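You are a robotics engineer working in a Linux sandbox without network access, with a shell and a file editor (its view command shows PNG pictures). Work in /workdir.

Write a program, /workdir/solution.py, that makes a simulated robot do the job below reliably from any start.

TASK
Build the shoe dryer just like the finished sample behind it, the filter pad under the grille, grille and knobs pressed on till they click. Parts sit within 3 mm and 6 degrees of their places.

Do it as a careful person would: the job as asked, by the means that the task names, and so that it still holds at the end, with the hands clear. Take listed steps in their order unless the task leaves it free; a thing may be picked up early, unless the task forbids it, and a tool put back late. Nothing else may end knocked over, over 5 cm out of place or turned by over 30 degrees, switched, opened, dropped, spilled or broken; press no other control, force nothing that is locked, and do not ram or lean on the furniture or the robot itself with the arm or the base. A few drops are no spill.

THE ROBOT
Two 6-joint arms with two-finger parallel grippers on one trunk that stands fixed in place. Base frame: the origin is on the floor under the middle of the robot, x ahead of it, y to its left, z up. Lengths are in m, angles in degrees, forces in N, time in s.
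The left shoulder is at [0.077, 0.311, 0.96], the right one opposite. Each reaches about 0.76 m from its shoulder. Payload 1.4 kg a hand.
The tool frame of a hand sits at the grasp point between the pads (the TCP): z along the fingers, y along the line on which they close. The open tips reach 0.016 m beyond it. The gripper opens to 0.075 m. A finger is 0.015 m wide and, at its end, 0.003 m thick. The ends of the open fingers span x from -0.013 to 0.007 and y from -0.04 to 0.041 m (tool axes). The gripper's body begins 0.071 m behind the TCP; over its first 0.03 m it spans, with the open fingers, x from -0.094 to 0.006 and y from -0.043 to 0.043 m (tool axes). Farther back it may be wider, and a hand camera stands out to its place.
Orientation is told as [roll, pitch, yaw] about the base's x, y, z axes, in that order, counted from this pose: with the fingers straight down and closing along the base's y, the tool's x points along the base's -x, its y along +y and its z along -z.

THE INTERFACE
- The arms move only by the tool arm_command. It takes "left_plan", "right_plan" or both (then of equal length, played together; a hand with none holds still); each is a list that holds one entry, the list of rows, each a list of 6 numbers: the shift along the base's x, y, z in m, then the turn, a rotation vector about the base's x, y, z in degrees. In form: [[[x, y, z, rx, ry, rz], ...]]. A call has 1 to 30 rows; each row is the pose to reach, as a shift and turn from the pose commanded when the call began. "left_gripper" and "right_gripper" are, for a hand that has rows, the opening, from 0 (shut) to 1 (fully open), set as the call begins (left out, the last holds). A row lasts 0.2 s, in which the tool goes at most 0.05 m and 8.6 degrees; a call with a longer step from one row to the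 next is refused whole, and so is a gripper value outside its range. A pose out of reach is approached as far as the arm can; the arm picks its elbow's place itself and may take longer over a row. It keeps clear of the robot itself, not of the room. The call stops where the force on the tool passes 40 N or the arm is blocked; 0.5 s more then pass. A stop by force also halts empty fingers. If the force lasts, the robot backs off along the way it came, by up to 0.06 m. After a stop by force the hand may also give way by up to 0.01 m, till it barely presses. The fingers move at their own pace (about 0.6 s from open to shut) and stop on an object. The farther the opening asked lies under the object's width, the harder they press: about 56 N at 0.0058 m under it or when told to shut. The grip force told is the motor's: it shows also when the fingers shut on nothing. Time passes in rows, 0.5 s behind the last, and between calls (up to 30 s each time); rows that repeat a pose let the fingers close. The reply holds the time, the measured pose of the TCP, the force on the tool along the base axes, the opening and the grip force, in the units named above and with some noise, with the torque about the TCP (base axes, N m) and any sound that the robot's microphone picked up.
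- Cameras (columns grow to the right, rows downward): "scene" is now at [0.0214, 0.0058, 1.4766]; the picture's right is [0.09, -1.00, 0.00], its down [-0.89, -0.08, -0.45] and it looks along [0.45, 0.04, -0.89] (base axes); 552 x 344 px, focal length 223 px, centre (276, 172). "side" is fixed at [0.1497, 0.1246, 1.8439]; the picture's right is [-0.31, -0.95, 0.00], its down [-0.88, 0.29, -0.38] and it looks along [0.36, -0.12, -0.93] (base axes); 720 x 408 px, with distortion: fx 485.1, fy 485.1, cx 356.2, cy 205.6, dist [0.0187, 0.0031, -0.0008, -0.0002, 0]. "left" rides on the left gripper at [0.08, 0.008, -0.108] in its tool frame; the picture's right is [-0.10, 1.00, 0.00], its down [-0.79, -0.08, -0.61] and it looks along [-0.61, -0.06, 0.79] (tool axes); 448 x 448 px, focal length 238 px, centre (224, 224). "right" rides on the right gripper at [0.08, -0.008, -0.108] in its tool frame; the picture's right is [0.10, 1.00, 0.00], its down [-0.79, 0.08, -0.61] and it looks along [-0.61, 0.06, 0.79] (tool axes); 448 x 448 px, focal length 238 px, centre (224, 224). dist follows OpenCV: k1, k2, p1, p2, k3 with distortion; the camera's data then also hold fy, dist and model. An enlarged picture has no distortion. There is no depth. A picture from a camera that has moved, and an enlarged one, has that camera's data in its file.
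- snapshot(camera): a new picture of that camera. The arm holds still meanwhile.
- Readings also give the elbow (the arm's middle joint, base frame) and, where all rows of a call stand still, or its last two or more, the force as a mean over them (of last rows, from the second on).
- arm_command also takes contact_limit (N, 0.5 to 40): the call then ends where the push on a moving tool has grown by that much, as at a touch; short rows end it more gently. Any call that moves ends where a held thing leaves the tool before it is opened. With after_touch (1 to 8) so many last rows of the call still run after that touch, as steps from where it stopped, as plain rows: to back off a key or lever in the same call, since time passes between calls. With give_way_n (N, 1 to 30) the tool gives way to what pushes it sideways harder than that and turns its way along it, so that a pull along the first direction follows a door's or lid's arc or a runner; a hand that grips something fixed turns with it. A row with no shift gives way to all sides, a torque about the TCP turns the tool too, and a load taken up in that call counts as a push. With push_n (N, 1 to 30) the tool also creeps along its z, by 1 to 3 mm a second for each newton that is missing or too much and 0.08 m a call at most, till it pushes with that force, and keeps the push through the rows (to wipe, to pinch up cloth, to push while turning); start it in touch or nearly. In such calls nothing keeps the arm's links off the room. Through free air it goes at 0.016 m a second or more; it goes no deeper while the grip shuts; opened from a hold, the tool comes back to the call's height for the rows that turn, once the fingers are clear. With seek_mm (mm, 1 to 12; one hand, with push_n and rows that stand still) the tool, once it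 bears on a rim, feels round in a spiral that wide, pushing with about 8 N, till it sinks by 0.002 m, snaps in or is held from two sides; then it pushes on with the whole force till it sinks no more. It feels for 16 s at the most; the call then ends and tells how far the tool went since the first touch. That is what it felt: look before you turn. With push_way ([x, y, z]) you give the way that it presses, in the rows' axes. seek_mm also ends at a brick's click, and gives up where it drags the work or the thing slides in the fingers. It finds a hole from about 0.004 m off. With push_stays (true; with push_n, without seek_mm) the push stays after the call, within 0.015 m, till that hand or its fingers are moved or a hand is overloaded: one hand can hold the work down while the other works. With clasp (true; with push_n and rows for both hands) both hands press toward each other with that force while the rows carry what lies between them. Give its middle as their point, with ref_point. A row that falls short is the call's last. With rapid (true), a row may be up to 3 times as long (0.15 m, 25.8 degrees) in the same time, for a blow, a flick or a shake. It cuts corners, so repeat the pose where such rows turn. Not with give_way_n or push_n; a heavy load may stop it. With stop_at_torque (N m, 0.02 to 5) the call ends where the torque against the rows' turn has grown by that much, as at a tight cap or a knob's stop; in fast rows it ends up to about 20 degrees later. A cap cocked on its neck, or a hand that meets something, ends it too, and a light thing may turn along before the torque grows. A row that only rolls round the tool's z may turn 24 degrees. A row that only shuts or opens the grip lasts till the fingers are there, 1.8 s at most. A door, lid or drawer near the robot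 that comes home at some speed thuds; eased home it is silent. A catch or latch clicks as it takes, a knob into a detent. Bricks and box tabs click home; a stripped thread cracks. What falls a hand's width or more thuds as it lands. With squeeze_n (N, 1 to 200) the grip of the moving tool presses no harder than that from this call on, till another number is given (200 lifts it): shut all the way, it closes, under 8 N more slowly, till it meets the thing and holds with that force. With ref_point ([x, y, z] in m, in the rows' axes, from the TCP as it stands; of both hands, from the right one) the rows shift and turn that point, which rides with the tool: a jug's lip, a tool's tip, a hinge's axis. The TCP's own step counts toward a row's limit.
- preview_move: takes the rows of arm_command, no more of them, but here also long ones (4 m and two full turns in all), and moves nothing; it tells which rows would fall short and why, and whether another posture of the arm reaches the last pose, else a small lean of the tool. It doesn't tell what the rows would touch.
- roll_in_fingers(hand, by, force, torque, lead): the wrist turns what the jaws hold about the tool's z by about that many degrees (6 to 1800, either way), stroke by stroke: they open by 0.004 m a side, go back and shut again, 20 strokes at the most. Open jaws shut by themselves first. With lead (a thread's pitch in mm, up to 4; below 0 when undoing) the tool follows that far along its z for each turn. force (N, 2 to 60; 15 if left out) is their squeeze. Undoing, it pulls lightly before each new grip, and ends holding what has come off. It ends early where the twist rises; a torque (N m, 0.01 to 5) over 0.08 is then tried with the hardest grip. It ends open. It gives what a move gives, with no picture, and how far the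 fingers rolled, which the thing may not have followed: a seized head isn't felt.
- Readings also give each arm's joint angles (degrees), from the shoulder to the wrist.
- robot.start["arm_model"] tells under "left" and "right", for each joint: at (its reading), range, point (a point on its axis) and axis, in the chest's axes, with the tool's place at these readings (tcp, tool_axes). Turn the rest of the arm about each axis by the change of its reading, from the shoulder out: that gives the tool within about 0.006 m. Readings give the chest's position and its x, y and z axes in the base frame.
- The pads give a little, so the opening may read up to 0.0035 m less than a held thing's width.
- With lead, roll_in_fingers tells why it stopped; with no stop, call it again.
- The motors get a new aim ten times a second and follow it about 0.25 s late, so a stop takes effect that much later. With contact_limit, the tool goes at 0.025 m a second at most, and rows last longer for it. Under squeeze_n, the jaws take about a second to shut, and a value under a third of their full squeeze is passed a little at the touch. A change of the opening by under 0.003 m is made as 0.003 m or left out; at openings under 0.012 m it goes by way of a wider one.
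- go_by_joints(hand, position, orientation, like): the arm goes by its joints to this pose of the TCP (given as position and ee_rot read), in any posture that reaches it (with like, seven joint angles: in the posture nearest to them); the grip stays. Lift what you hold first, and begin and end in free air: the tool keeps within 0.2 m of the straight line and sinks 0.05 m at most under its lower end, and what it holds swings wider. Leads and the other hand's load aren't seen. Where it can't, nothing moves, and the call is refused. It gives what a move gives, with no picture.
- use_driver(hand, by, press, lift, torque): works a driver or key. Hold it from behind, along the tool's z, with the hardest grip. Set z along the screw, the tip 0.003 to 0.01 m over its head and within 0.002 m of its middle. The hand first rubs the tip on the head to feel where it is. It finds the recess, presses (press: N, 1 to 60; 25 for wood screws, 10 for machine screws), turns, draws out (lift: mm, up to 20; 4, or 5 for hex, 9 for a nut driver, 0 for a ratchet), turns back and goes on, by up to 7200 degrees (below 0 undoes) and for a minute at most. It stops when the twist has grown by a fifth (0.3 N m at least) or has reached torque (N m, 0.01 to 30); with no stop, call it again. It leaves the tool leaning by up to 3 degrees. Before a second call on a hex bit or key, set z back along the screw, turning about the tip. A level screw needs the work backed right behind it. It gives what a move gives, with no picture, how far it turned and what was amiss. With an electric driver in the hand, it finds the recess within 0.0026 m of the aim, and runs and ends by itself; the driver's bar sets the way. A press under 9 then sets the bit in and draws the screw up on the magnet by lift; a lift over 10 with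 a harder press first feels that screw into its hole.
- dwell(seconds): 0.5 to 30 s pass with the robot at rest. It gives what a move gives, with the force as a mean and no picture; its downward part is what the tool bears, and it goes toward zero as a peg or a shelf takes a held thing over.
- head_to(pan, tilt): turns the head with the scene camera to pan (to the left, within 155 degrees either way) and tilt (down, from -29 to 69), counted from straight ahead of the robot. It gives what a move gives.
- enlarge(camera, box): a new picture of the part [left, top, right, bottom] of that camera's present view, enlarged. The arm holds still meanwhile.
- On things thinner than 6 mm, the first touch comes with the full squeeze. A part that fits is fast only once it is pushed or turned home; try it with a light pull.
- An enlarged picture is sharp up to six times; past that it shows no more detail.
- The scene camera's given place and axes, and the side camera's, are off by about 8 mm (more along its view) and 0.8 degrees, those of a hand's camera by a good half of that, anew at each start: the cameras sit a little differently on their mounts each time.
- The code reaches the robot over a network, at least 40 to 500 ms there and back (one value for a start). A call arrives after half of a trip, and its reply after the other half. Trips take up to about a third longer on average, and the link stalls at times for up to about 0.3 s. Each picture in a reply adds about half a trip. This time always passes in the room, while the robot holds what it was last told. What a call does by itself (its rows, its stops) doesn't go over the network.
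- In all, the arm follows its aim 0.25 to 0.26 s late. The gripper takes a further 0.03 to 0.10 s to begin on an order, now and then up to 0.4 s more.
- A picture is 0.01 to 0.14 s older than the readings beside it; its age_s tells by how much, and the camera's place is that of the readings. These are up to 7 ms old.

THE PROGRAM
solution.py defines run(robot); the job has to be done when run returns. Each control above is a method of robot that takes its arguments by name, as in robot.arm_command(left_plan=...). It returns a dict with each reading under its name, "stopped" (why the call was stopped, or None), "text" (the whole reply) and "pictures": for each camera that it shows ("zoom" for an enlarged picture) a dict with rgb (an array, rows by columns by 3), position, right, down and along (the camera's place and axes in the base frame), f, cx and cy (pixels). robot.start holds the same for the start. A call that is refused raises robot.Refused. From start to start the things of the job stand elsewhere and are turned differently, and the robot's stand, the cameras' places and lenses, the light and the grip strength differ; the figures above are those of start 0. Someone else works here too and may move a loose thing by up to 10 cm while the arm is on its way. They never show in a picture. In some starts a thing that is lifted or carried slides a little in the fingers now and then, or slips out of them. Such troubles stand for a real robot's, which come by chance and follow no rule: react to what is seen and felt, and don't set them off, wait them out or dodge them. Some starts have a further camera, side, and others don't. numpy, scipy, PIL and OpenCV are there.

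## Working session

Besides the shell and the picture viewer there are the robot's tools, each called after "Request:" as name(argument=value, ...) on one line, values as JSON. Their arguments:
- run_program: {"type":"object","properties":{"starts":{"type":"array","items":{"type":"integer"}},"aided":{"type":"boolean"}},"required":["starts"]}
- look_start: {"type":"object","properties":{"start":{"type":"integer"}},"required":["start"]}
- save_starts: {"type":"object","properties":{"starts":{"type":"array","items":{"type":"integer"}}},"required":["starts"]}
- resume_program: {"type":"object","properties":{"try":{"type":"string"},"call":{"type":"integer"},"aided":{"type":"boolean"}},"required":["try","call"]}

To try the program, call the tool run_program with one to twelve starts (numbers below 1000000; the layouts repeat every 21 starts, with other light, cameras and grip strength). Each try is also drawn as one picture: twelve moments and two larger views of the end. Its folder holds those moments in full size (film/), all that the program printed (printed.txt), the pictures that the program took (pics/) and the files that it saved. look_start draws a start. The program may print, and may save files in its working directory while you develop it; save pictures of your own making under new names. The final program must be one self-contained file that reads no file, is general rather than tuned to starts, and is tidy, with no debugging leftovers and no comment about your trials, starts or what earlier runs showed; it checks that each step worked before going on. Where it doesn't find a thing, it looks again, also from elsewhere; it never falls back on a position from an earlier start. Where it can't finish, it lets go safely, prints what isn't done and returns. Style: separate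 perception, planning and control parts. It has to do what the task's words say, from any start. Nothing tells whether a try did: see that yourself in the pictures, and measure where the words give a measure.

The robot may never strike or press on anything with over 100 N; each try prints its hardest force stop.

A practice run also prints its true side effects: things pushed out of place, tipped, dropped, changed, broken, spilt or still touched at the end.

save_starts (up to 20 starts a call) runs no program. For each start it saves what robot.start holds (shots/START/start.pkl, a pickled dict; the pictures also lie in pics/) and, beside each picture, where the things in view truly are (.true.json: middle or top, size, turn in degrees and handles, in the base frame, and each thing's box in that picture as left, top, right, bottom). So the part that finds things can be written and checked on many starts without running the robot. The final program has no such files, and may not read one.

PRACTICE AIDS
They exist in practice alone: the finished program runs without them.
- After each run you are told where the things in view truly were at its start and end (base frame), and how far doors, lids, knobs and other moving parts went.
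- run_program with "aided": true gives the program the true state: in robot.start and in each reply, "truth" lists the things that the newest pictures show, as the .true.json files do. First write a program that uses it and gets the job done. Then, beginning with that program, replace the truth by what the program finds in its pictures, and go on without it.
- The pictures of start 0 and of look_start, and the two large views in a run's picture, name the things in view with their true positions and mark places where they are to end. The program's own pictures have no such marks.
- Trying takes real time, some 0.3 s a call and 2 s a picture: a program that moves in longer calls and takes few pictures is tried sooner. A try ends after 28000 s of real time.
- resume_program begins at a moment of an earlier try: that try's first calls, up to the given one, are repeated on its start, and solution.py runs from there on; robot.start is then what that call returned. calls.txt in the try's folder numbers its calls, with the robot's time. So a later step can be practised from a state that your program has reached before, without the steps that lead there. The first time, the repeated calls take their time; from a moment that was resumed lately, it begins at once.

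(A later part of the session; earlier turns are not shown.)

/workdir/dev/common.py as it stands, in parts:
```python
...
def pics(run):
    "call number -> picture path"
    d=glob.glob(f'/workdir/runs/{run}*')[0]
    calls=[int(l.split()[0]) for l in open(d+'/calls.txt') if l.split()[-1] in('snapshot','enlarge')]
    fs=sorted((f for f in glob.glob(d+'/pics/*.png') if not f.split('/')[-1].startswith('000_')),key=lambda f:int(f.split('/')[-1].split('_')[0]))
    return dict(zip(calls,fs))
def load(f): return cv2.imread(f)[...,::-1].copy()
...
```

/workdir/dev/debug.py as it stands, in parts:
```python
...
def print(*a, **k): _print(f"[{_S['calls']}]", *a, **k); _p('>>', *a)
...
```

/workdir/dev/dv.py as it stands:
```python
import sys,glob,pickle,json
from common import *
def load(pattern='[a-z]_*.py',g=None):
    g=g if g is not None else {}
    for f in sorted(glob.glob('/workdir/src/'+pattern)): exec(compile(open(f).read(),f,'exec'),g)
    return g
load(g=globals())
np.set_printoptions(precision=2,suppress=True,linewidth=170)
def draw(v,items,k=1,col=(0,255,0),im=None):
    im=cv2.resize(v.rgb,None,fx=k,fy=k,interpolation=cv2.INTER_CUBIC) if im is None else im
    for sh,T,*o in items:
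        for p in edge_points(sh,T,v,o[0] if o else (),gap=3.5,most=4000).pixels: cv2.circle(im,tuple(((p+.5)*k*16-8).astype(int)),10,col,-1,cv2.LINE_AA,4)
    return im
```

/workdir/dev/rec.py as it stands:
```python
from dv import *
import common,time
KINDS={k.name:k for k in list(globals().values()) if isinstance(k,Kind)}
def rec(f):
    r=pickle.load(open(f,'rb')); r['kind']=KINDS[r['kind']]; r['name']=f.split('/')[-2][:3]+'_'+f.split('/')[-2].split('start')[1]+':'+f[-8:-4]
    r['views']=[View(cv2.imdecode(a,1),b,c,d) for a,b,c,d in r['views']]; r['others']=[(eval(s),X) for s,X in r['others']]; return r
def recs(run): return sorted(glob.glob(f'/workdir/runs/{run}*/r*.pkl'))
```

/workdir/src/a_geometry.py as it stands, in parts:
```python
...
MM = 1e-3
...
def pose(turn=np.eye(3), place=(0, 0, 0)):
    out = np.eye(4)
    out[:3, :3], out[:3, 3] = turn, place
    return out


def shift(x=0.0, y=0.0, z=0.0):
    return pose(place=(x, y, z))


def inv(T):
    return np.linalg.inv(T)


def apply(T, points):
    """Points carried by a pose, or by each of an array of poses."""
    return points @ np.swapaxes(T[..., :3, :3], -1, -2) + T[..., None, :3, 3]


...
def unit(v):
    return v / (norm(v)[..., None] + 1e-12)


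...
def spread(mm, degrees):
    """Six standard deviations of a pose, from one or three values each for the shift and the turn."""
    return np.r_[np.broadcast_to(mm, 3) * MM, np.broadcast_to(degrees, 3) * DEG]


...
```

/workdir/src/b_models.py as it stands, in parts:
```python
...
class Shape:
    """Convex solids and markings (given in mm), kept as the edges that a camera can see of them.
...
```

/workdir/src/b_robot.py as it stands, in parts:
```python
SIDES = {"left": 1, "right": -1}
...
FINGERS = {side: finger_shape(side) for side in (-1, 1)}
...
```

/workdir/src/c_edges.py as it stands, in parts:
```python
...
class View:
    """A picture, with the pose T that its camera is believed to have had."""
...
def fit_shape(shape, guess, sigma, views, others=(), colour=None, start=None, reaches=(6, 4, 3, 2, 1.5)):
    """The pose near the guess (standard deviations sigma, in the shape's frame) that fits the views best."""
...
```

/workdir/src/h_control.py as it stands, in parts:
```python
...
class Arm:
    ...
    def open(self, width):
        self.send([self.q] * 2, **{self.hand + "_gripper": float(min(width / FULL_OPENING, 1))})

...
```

View /workdir/v/a.png

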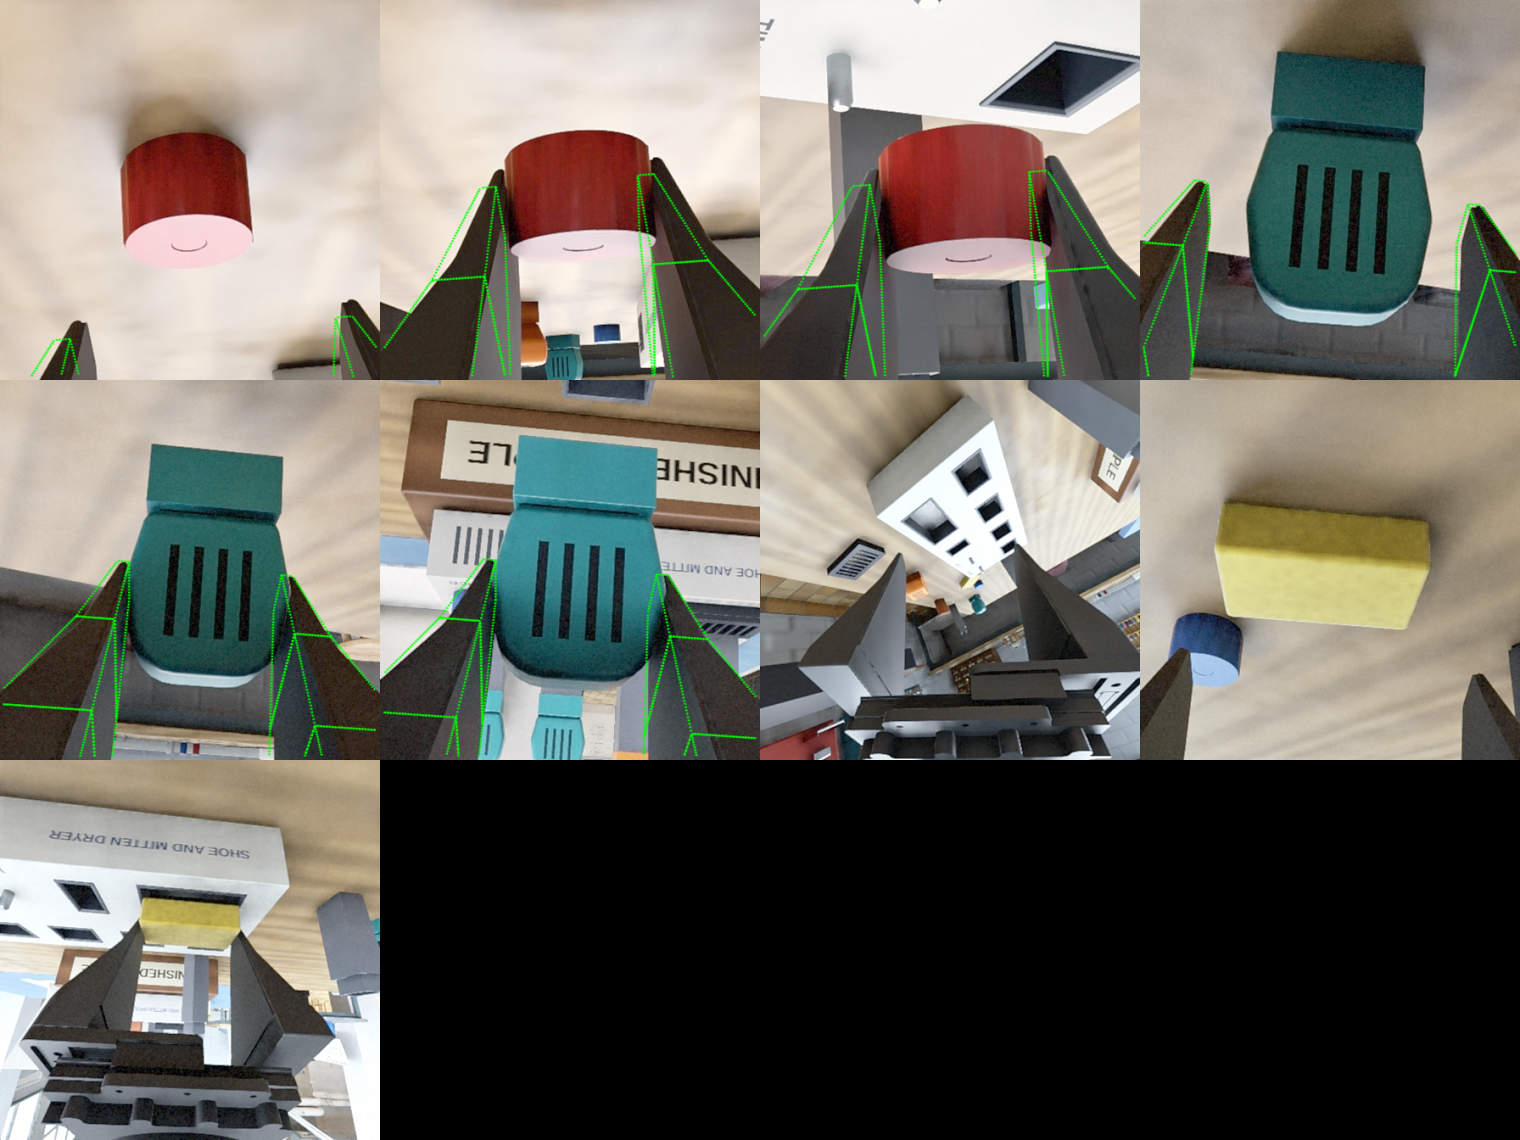

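```bash
cd /workdir/dev && cat > t21.py <<'E'
from rec import *
def tips(opening): return Shape(smooth=[apply(shift(y=side*opening/2),solid)/MM for side in FINGERS for solid in FINGERS[side].solids[:NS]])
def lens(h):
    s=1 if h=='left' else -1; z=unit(np.array([-.61,-.06*s,.79])); x=np.array([-.1*s,1,0]); x=unit(x-z*(x@z)); return pose(np.c_[x,np.cross(z,x),z],[.08,.008*s,-.108])
for NS in (1,2):
 for run in ('016','019'):
  P=pics(run)
  for h in SIDES:
    fs=[f for c,f in P.items() if f.endswith(h+'.png')][:7]; out=[]; V=[]
    for f in fs:
        j=json.load(open(f[:-3]+'json')); v=View(common.load(f),j['f'],(j['cx']-.5,j['cy']-.5),lens(h)); V.append(v)
        F=fit_shape(tips(.075),np.eye(4),spread(5,.3),[v],reaches=(12,9,6,4,3,2,1.5)); out.append(np.r_[(inv(lens(h))[:3,:3]@F.T[:3,3])*1000,F.quality])
    F=fit_shape(tips(.075),np.eye(4),spread(5,.3),V,reaches=(12,9,6,4,3,2,1.5)); out=np.array(out)
    print(NS,run,h,'median',np.median(out,0),'sd',out.std(0),'joint',(inv(lens(h))[:3,:3]@F.T[:3,3])*1000,round(F.quality,2))
E
python3 t21.py; grep calib ../runs/019_start5/log.txt | cut -c90-; grep calib ../runs/016_start0/printed.txt | cut -c120-
```

```text
1 016 left median [6.18 0.89 0.06 0.63] sd [0.43 0.23 1.8  0.1 ] joint [ 6.26  0.89 -0.02] 0.63
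1 016 right median [-1.41  2.3   1.8   0.64] sd [0.03 0.18 0.2  0.02] joint [-1.4   2.3   1.86] 0.63
1 019 left median [2.73 0.72 3.77 0.46] sd [1.37 0.79 5.94 0.1 ] joint [1.49 0.11 9.29] 0.43
1 019 right median [-0.87 -2.3  -8.91  0.65] sd [1.06 0.57 3.81 0.07] joint [-0.88 -1.96 -9.34] 0.63
2 016 left median [ 6.   -0.56  1.5   0.47] sd [0.33 0.48 1.2  0.04] joint [ 6.22 -0.   -0.06] 0.49
2 016 right median [-1.4   1.75  1.85  0.6 ] sd [0.02 0.12 0.12 0.02] joint [-1.41  1.79  1.82] 0.63
2 019 left median [ 4.85  1.26 -6.36  0.44] sd [0.32 0.5  1.03 0.06] joint [ 5.47  1.71 -7.54] 0.53
2 019 right median [-0.86 -2.69 -9.05  0.6 ] sd [0.04 0.27 0.26 0.03] joint [-0.89 -2.37 -9.39] 0.62
-3.7 -7.5 -8.1 0.1 -0.1 0.3 -3.8 -4.4 12.1 0.3 -0.3 -0.1] [106.9 99.2 94.6]
24.7 -9. -6.8 -0.3 -0.1 -0.2 0.2 1.6 10.2 -0.4 -0.1 -0.1] [104.5 98.9 96.9]
8   0.2  -0.    0.1  -5.3   2.   -0.9   0.6  -0.1   0.3] [103.  100.1  97. ]
.6  -0.3  -0.2  -0.2   1.1  -0.3  -3.7  -0.4  -0.   -0.2] [103.1  99.3  97.8]
```

```bash
cd /workdir; wc -l src/*.py dev/debug.py; cat dev/build.sh; cat dev/ed.py; ls runs | tail -8
```

```text
   134 src/a_geometry.py
   207 src/b_models.py
   168 src/b_robot.py
    81 src/b_scene.py
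   224 src/c_edges.py
   287 src/d_finding.py
   265 src/e_eyes.py
   330 src/g_planning.py
   431 src/h_control.py
   122 dev/debug.py
  2249 total
#!/bin/bash
# build.sh [clean]  -> /workdir/solution.py
cd /workdir
cat src/[a-z]_*.py > solution.py
[ "$1" = clean ] || cat dev/debug.py >> solution.py
[ -n "$2" ] && cat "$2" >> solution.py
python3 -c "import solution" && wc -l solution.py
def sub(f,a,b,n=1):
    f='/workdir/'+f; s=open(f).read(); assert s.count(a)>=1,(f,a); open(f,'w').write(s.replace(a,b) if n==0 else s.replace(a,b,n))
def between(f,a,b,new):
    f='/workdir/'+f; s=open(f).read(); i=s.index(a); j=s.index(b,i) if b else len(s); open(f,'w').write(s[:i]+new+s[j:])
G,M,R,S,C,D,E,P,H=('src/'+n+'.py' for n in 'a_geometry b_models b_robot b_scene c_edges d_finding e_eyes g_planning h_control'.split())
DBG='dev/debug.py'
015_start15
015_start16
015_start18
015_start24
016_start0
017_start0
017_start21
019_start5
```

```bash
cd /workdir; cat src/a_geometry.py src/b_models.py
```

```text
"""Builds the shoe dryer like the finished sample that stands behind it.

The file has five parts: geometry, models, perception, planning and control.
Poses are 4x4 matrices and lengths are in metres, except for the shape tables, which are in millimetres.
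"""
import itertools
import re
from collections import Counter
from dataclasses import dataclass, field
from functools import cached_property

import cv2
import numpy as np
from scipy.optimize import least_squares
from scipy.sparse.csgraph import dijkstra
from scipy.spatial import ConvexHull
from scipy.spatial.transform import Rotation

# ======================================================================================================
# Geometry
# ======================================================================================================

MM = 1e-3
DEG = np.pi / 180


def rot(axis, angle):
    """Pose that turns about axis 0, 1 or 2. An array of angles gives an array of poses."""
    angle = np.asarray(angle, float)
    out = np.zeros(angle.shape + (4, 4))
    i, j = (axis + 1) % 3, (axis + 2) % 3
    out[..., axis, axis] = out[..., 3, 3] = 1
    out[..., i, i] = out[..., j, j] = np.cos(angle)
    out[..., j, i] = np.sin(angle)
    out[..., i, j] = -out[..., j, i]
    return out


def pose(turn=np.eye(3), place=(0, 0, 0)):
    out = np.eye(4)
    out[:3, :3], out[:3, 3] = turn, place
    return out


def shift(x=0.0, y=0.0, z=0.0):
    return pose(place=(x, y, z))


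def inv(T):
    return np.linalg.inv(T)


def apply(T, points):
    """Points carried by a pose, or by each of an array of poses."""
    return points @ np.swapaxes(T[..., :3, :3], -1, -2) + T[..., None, :3, 3]


def twist(x):
    """Pose from a shift and a rotation vector."""
    return pose(Rotation.from_rotvec(x[3:]).as_matrix(), x[:3])


def untwist(T):
    return np.r_[T[:3, 3], Rotation.from_matrix(T[:3, :3]).as_rotvec()]


def adjoint(T):
    """Matrix that carries a small twist from the frame T to the outer frame."""
    turn = T[:3, :3]
    return np.block([[turn, np.cross(T[:3, 3], turn.T).T], [np.zeros((3, 3)), turn]])


def difference(A, B):
    """Shift and rotation vector, along the outer frame's axes, that lead from pose A to pose B."""
    return np.r_[B[:3, 3] - A[:3, 3], Rotation.from_matrix(B[:3, :3] @ A[:3, :3].T).as_rotvec()]


def moved(T, step):
    """The inverse of difference: T shifted and turned about its own origin, along the outer frame's axes."""
    return pose(Rotation.from_rotvec(step[3:]).as_matrix() @ T[:3, :3], T[:3, 3] + step[:3])


def norm(v):
    return np.linalg.norm(v, axis=-1)


def unit(v):
    return v / (norm(v)[..., None] + 1e-12)


def turn_between(a, b):
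    """Rotation vector of the shortest turn that takes direction a to direction b."""
    axis = np.cross(a, b) + [1e-12, 0, 0]
    return unit(axis / norm(axis)) * np.arctan2(norm(axis), np.dot(a, b))


def is_near(T, goal, length, degrees, round_part=False):
    step = difference(T, goal)
    return norm(step[:3]) < length and norm(step[3:6 - round_part]) < degrees * DEG


def most_like(T, poses):
    return max(poses, key=lambda other: np.trace(other[:3, :3].T @ T[:3, :3]))


def spread(mm, degrees):
    """Six standard deviations of a pose, from one or three values each for the shift and the turn."""
    return np.r_[np.broadcast_to(mm, 3) * MM, np.broadcast_to(degrees, 3) * DEG]


def rect(w, d, z, x=0.0, y=0.0):
    return np.array([[x + i * w / 2, y + j * d / 2, z] for i, j in ((-1, -1), (1, -1), (1, 1), (-1, 1))])


def cuboid(w, d, z0, z1, x=0.0, y=0.0):
    return np.vstack([rect(w, d, z0, x, y), rect(w, d, z1, x, y)])


def cylinder(r, z0, z1, x=0.0, y=0.0, sides=32):
    a = np.arange(sides) * 2 * np.pi / sides
    return np.vstack([np.c_[x + r * np.cos(a), y + r * np.sin(a), np.full(sides, z)] for z in (z0, z1)])


def prism(profile, width, axis):
    """A plane profile drawn out to both sides along axis 0 or 1."""
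    return np.vstack([np.insert(np.array(profile, float), axis, side * width / 2, axis=1) for side in (-1, 1)])


def rounded(corners, radius):
    """Points whose hull is that of the corners, grown by the radius."""
    ball = [v for v in itertools.product((-1, -0.45, 0, 0.45, 1), repeat=3) if max(map(abs, v)) == 1]
    return (corners[:, None] + radius * unit(np.array(ball, float))).reshape(-1, 3)


# ======================================================================================================
# Models: the parts, the dryer base and the robot
# ======================================================================================================


SHARP, SMOOTH, RIDGE, LINE, DARK, VENT = range(6)


def hull_edges(hull):
    """The ends of a convex hull's edges, each with the normals of its two faces."""
    normals = hull.equations[:, :3]
    for a, (corners, neighbours) in enumerate(zip(hull.simplices, hull.neighbors)):
        for k, b in enumerate(neighbours):
            if b > a and normals[a] @ normals[b] < 0.99999:
                yield hull.points[np.delete(corners, k)], normals[[a, b]]


class Shape:
    """Convex solids and markings (given in mm), kept as the edges that a camera can see of them.

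    The edges of `sharp` solids show as outlines and as creases, those of `smooth` solids only as outlines, and those
    of `ridges` only as creases. `lines`, `dark` patches and rows of `vents` are (polygon, face normal) pairs.
    `pits` holds the (width, depth, x, y) of holes in the plane z = 0.
    """

    def __init__(self, sharp=(), smooth=(), ridges=(), lines=(), dark=(), vents=(), pits=()):
        edges, self.solids, self.planes, self.pits = [], [], [], np.reshape(pits, (-1, 4)) * MM
        for role, bodies in ((SHARP, sharp), (SMOOTH, smooth), (RIDGE, ridges)):
            for hull in (ConvexHull(points * MM) for points in bodies):
                edges += [(ends, pair, role if pair[0] @ pair[1] < 0.8 else SMOOTH) for ends, pair in hull_edges(hull)]
                if role != RIDGE:
                    self.solids.append(hull.points[hull.vertices])
                    self.planes.append(hull.equations[np.unique(hull.equations.round(4), axis=0, return_index=True)[1]])
        for role, markings in ((LINE, lines), (DARK, dark), (VENT, vents)):
            for polygon, normal in markings:
                sense = 1 if np.cross(polygon[1] - polygon[0], polygon[2] - polygon[1]) @ normal > 0 else -1
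                corners = polygon[::sense] * MM
                edges += [(ends, [normal, normal], role) for ends in zip(corners, np.roll(corners, -1, axis=0))]
        self.ends, self.normals, self.roles = map(np.array, zip(*edges))
        self.points = np.vstack(self.solids)
        self.low, self.high = self.points.min(0), self.points.max(0)
        self.middle = (self.low + self.high) / 2
        self.radius = norm(self.points - self.middle).max()

    @cached_property
    def skin(self):
        """Points about 1 cm apart on the boxes round its solids."""
        points = []
        for solid in self.solids:
            low, high = solid.min(0), solid.max(0)
            grid = np.array(list(itertools.product(*(np.linspace(a, b, 2 + int((b - a) / 0.016)) for a, b in zip(low, high)))))
            points.append(grid[((grid == low) | (grid == high)).sum(1) >= 2])
        return np.vstack(points)


UP = (0, 0, 1)
FULL_OPENING = 0.075
PINCH = 0.009        # how far beyond the TCP the fingers hold a part
SPIGOT = 14          # height of a duct's narrow top, which a nozzle's collar slips over
BASE_HEIGHT = 50
SOCKET_DEPTH = 20

# The base's frame lies in the middle of its top: x to the right and y to the back, seen from the front.
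DUCT_SOCKETS = [(x, 30.2) for x in (-93, -31, 31, 93)]
WELL, SLOT = (-70, -31.7), (0, -31.7)
PINS = [(48, -31.7), (98, -31.7)]
OPENINGS = [(38.6, 30.6, *p) for p in DUCT_SOCKETS] + [(67.1, 39.1, *WELL), (22.8, 34.9, *SLOT)]
HOUSING = cuboid(249.8, 123.7, -46, 0)
BASE = Shape(sharp=[HOUSING], smooth=[cylinder(2.85, 0, 12, *p, sides=12) for p in PINS],
             dark=[(rect(w, d, 0.5, x, y), UP) for w, d, x, y in OPENINGS], pits=np.array(OPENINGS) - [4, 4, 0, 0])
SAMPLE = Shape(sharp=[HOUSING], dark=[(rect(72, 44, 6, *WELL), UP)]
               + [(rect(3.2, 27, -61.9, 51.3 + 7 * i, -23.5)[:, [0, 2, 1]], (0, -1, 0)) for i in range(9)])


def duct_shape(height):
    body = np.vstack([rect(29.2, 21.2, 0), cuboid(31.85, 23.9, 2.8, height - SPIGOT)])
    return Shape(sharp=[body, cuboid(26, 18, height - SPIGOT, height)], dark=[(rect(23, 15, height), UP)])


def shoe_shape():
    profile = [(9.8, 17), (-9.7, 17), (-31, 31.5), (-31, 38.5), (-28, 42.7), (5.7, 42.7), (9.8, 37.7)]
    return Shape(sharp=[cuboid(34, 26, 0, 16)], smooth=[rounded(prism(profile, 28, 0), 3)],
                 vents=[(rect(20, 2.4, 46, 0, 6 * i - 23), UP) for i in range(5)])


def mitten_shape():
    half = [(14.4, 18.3), (17.9, 35.8), (15.1, 50.2), (9.6, 55)]
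    head = rounded(prism(half + [(-x, z) for x, z in half], 15.8, 1), 3)
    vents = [(rect(2.4, 23.2, side * 11.2, 6 * i - 9, 37.5)[:, [0, 2, 1]], (0, side, 0))
             for side in (-1, 1) for i in range(4)]
    return Shape(sharp=[cuboid(34, 26, 0, 15.8)], smooth=[head], vents=vents)


def block_shape(w, d, h, r):
    inset = r * (1 - np.sqrt(0.5))
    return Shape(smooth=[rounded(cuboid(w - 2 * r, d - 2 * r, r, h - r), r)],
                 ridges=[cuboid(w - 2 * inset, d - 2 * inset, inset, h - inset)])


def grille_shape():
    return Shape(sharp=[cuboid(72, 43.8, 0, 11.8)], lines=[(rect(58.2, 29.8, 11.8), UP)])


@dataclass(eq=False)
class Kind:
    """A kind of part. Its frame lies in the middle of its foot, z upward."""
    name: str
    shape: Shape
    colour: str
    grips: list            # (closing axis, width in mm, pinch point in mm, cost)
    turns: int = 2         # it looks the same after a full turn divided by this
    flips: bool = False    # it looks the same upside down
    entry: float = 0       # how far it slides in or on before it is seated
    drop: float = 0        # how much of that way it falls, since the fingers can't follow
    squeeze: float = 200
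    clicks: bool = False

    @cached_property
    def twins(self):
        """Poses in its own frame in which it looks the same."""
        flip = shift(z=self.shape.high[2]) @ rot(0, np.pi)
        turns = rot(2, np.arange(self.turns) * 2 * np.pi / self.turns)
        return np.concatenate([turns, turns @ flip]) if self.flips else turns

    def tools(self, skews, tilts):
        """Tool poses on it, in its own frame, with its width between the fingers and the cost of each."""
        tilts, grips = rot(1, np.pi + np.array(tilts) * DEG) @ shift(z=-PINCH), {}
        for (axis, width, point, cost), twin, side, skew in itertools.product(self.grips, self.twins, (0, 180), skews):
            hand = twin @ shift(*np.array(point) * MM) @ rot(2, (side + skew + 90 * (axis == "x")) * DEG)
            span = 2 * abs(apply(inv(hand), self.shape.points)[:, 1]).max() if skew else width * MM
            if not skew or span < FULL_OPENING - 0.008:
                grips[tuple(hand[:3, [1, 3]].ravel().round(4) + 0.0)] = hand @ tilts, span, cost + abs(skew) / 20
        tools, widths, costs = zip(*grips.values())
        return np.concatenate(tools), np.repeat(widths, len(tilts)), np.repeat(costs, len(tilts))

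    @cached_property
    def grasps(self):
        return self.tools([0], range(0, 360, 5))

    @cached_property
    def skewed_grasps(self):
        """Grasps that aren't square to its faces: only good for fetching it from where no other reaches."""
        return self.tools([-42, -30, -16, 16, 30, 42], range(-70, -15, 3))

    @cached_property
    def rests(self):
        """The ways in which it can lie on a level top with its middle over the origin, upright first."""
        shape, ups = self.shape, [np.array(UP, float)]
        hull = ConvexHull(shape.points)
        centre = np.mean([solid.mean(0) for solid in shape.solids], axis=0)
        depth = -(hull.equations @ np.r_[centre, 1])
        for k in np.argsort(depth):
            up = -hull.equations[k, :3]
            lowest_nearby = depth[hull.equations[:, :3] @ up < -0.97].min() > depth[k] - 1e-6
            under = (hull.equations @ np.r_[centre - depth[k] * up, 1]).max() < 1e-5
            if under and lowest_nearby and (self.twins[:, :3, :3] @ up @ np.array(ups).T).max() < 0.93:
                ups.append(up)
        turned = [twist(np.r_[0, 0, 0, turn_between(up, UP)]) for up in ups]
        return [shift(*-(T[:2, :3] @ shape.middle), -apply(T, shape.points)[:, 2].min()) @ T for T in turned]


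def across(x, y, z, cost=0.0):
    return [("x", x, (0, 0, z), cost), ("y", y, (0, 0, z), cost)]


def duct(name, height, best):
    grips = across(32, 24, best) + across(32, 24, height - 21, 0.25) + across(26, 18, height - 7, 0.9)
    return Kind(name, duct_shape(height), "grey", grips, entry=0.02)


def knob(name, colour):
    shape = Shape(sharp=[cylinder(13.6, 0, 18)], dark=[(cylinder(4, 0, 0, sides=12)[:12], (0, 0, -1))])
    return Kind(name, shape, colour, [("x", 27.6, (0, 0, 12.5), 0)], turns=24, entry=0.011, clicks=True)


DUCTS = LONG_DUCT, SHORT_DUCT = duct("long duct", 134, 86), duct("short duct", 94, 58)
SHOE = Kind("shoe nozzle", shoe_shape(), "orange",
            [("x", 34, (0, -3, 31), 0), ("y", 47, (0, -10.5, 36), 0.1), ("x", 34, (0, -25, 38), 0.8),
             ("x", 34, (0, 5, 38), 0.8), ("y", 47, (9, -10.5, 37), 0.9), ("y", 47, (-9, -10.5, 37), 0.9)],
            turns=1, entry=0.014)
SHOE_REVERSED = shift(y=-0.022) @ rot(2, np.pi)   # from above, it looks nearly the same like this
MITTEN = Kind("mitten nozzle", mitten_shape(), "teal",
              across(42, 22, 36) + [("x", 39, (0, 0, 47), 0.8), ("y", 22, (0, 0, 51), 0.6), ("y", 22, (12, 0, 46), 0.8)],
              entry=0.014)
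PAD = Kind("filter pad", block_shape(60, 31.9, 18.1, 2.5), "yellow", across(60, 32, 16) + [("y", 32, (18, 0, 16), 1.2)],
           flips=True, entry=0.02, drop=0.014, squeeze=8)
CEDAR = Kind("cedar block", block_shape(16, 27.9, 45, 1.6), "brown",
             across(16, 28, 35) + across(16, 28, 42, 0.7) + [("x", 16, (0, 7, 41), 0.9)], flips=True, entry=0.02)
GRILLE = Kind("filter grille", grille_shape(), "grey",
              [("y", 44, (0, 0, 11), 0), ("x", 72, (0, 0, 11), 1.2), ("y", 44, (22, 0, 11), 1.6)], entry=0.002, clicks=True)
HEAT_KNOB, TIMER_KNOB = knob("heat knob", "red"), knob("timer knob", "blue")
DRYER_BASE = Kind("dryer base", BASE, "white", [], turns=1)
SAMPLE_BASE = Kind("sample's base", SAMPLE, "white", [], turns=1)

# Boxes of hue (degrees), saturation and value, in pictures that are balanced on the white base.
COLOURS = {
    "orange": [((14, 34), (0.62, 1), (0.2, 1)), ((25, 44), (0.55, 1), (0.88, 1))],
    "teal": [((172, 202), (0.35, 1), (0.04, 1))],
    "yellow": [((44, 68), (0.4, 1), (0.2, 1))],
    "brown": [((6, 23), (0.42, 1), (0.05, 0.9))],
    "red": [((-20, 7), (0.45, 1), (0.08, 1))],
    "blue": [((207, 245), (0.4, 1), (0.1, 1))],
    "grey": [((-180, 180), (0, 0.17), (0, 0.6)), ((190, 290), (0, 0.45), (0, 0.72))],
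    "white": [((-180, 180), (0, 0.17), (0.45, 1))],
}
```

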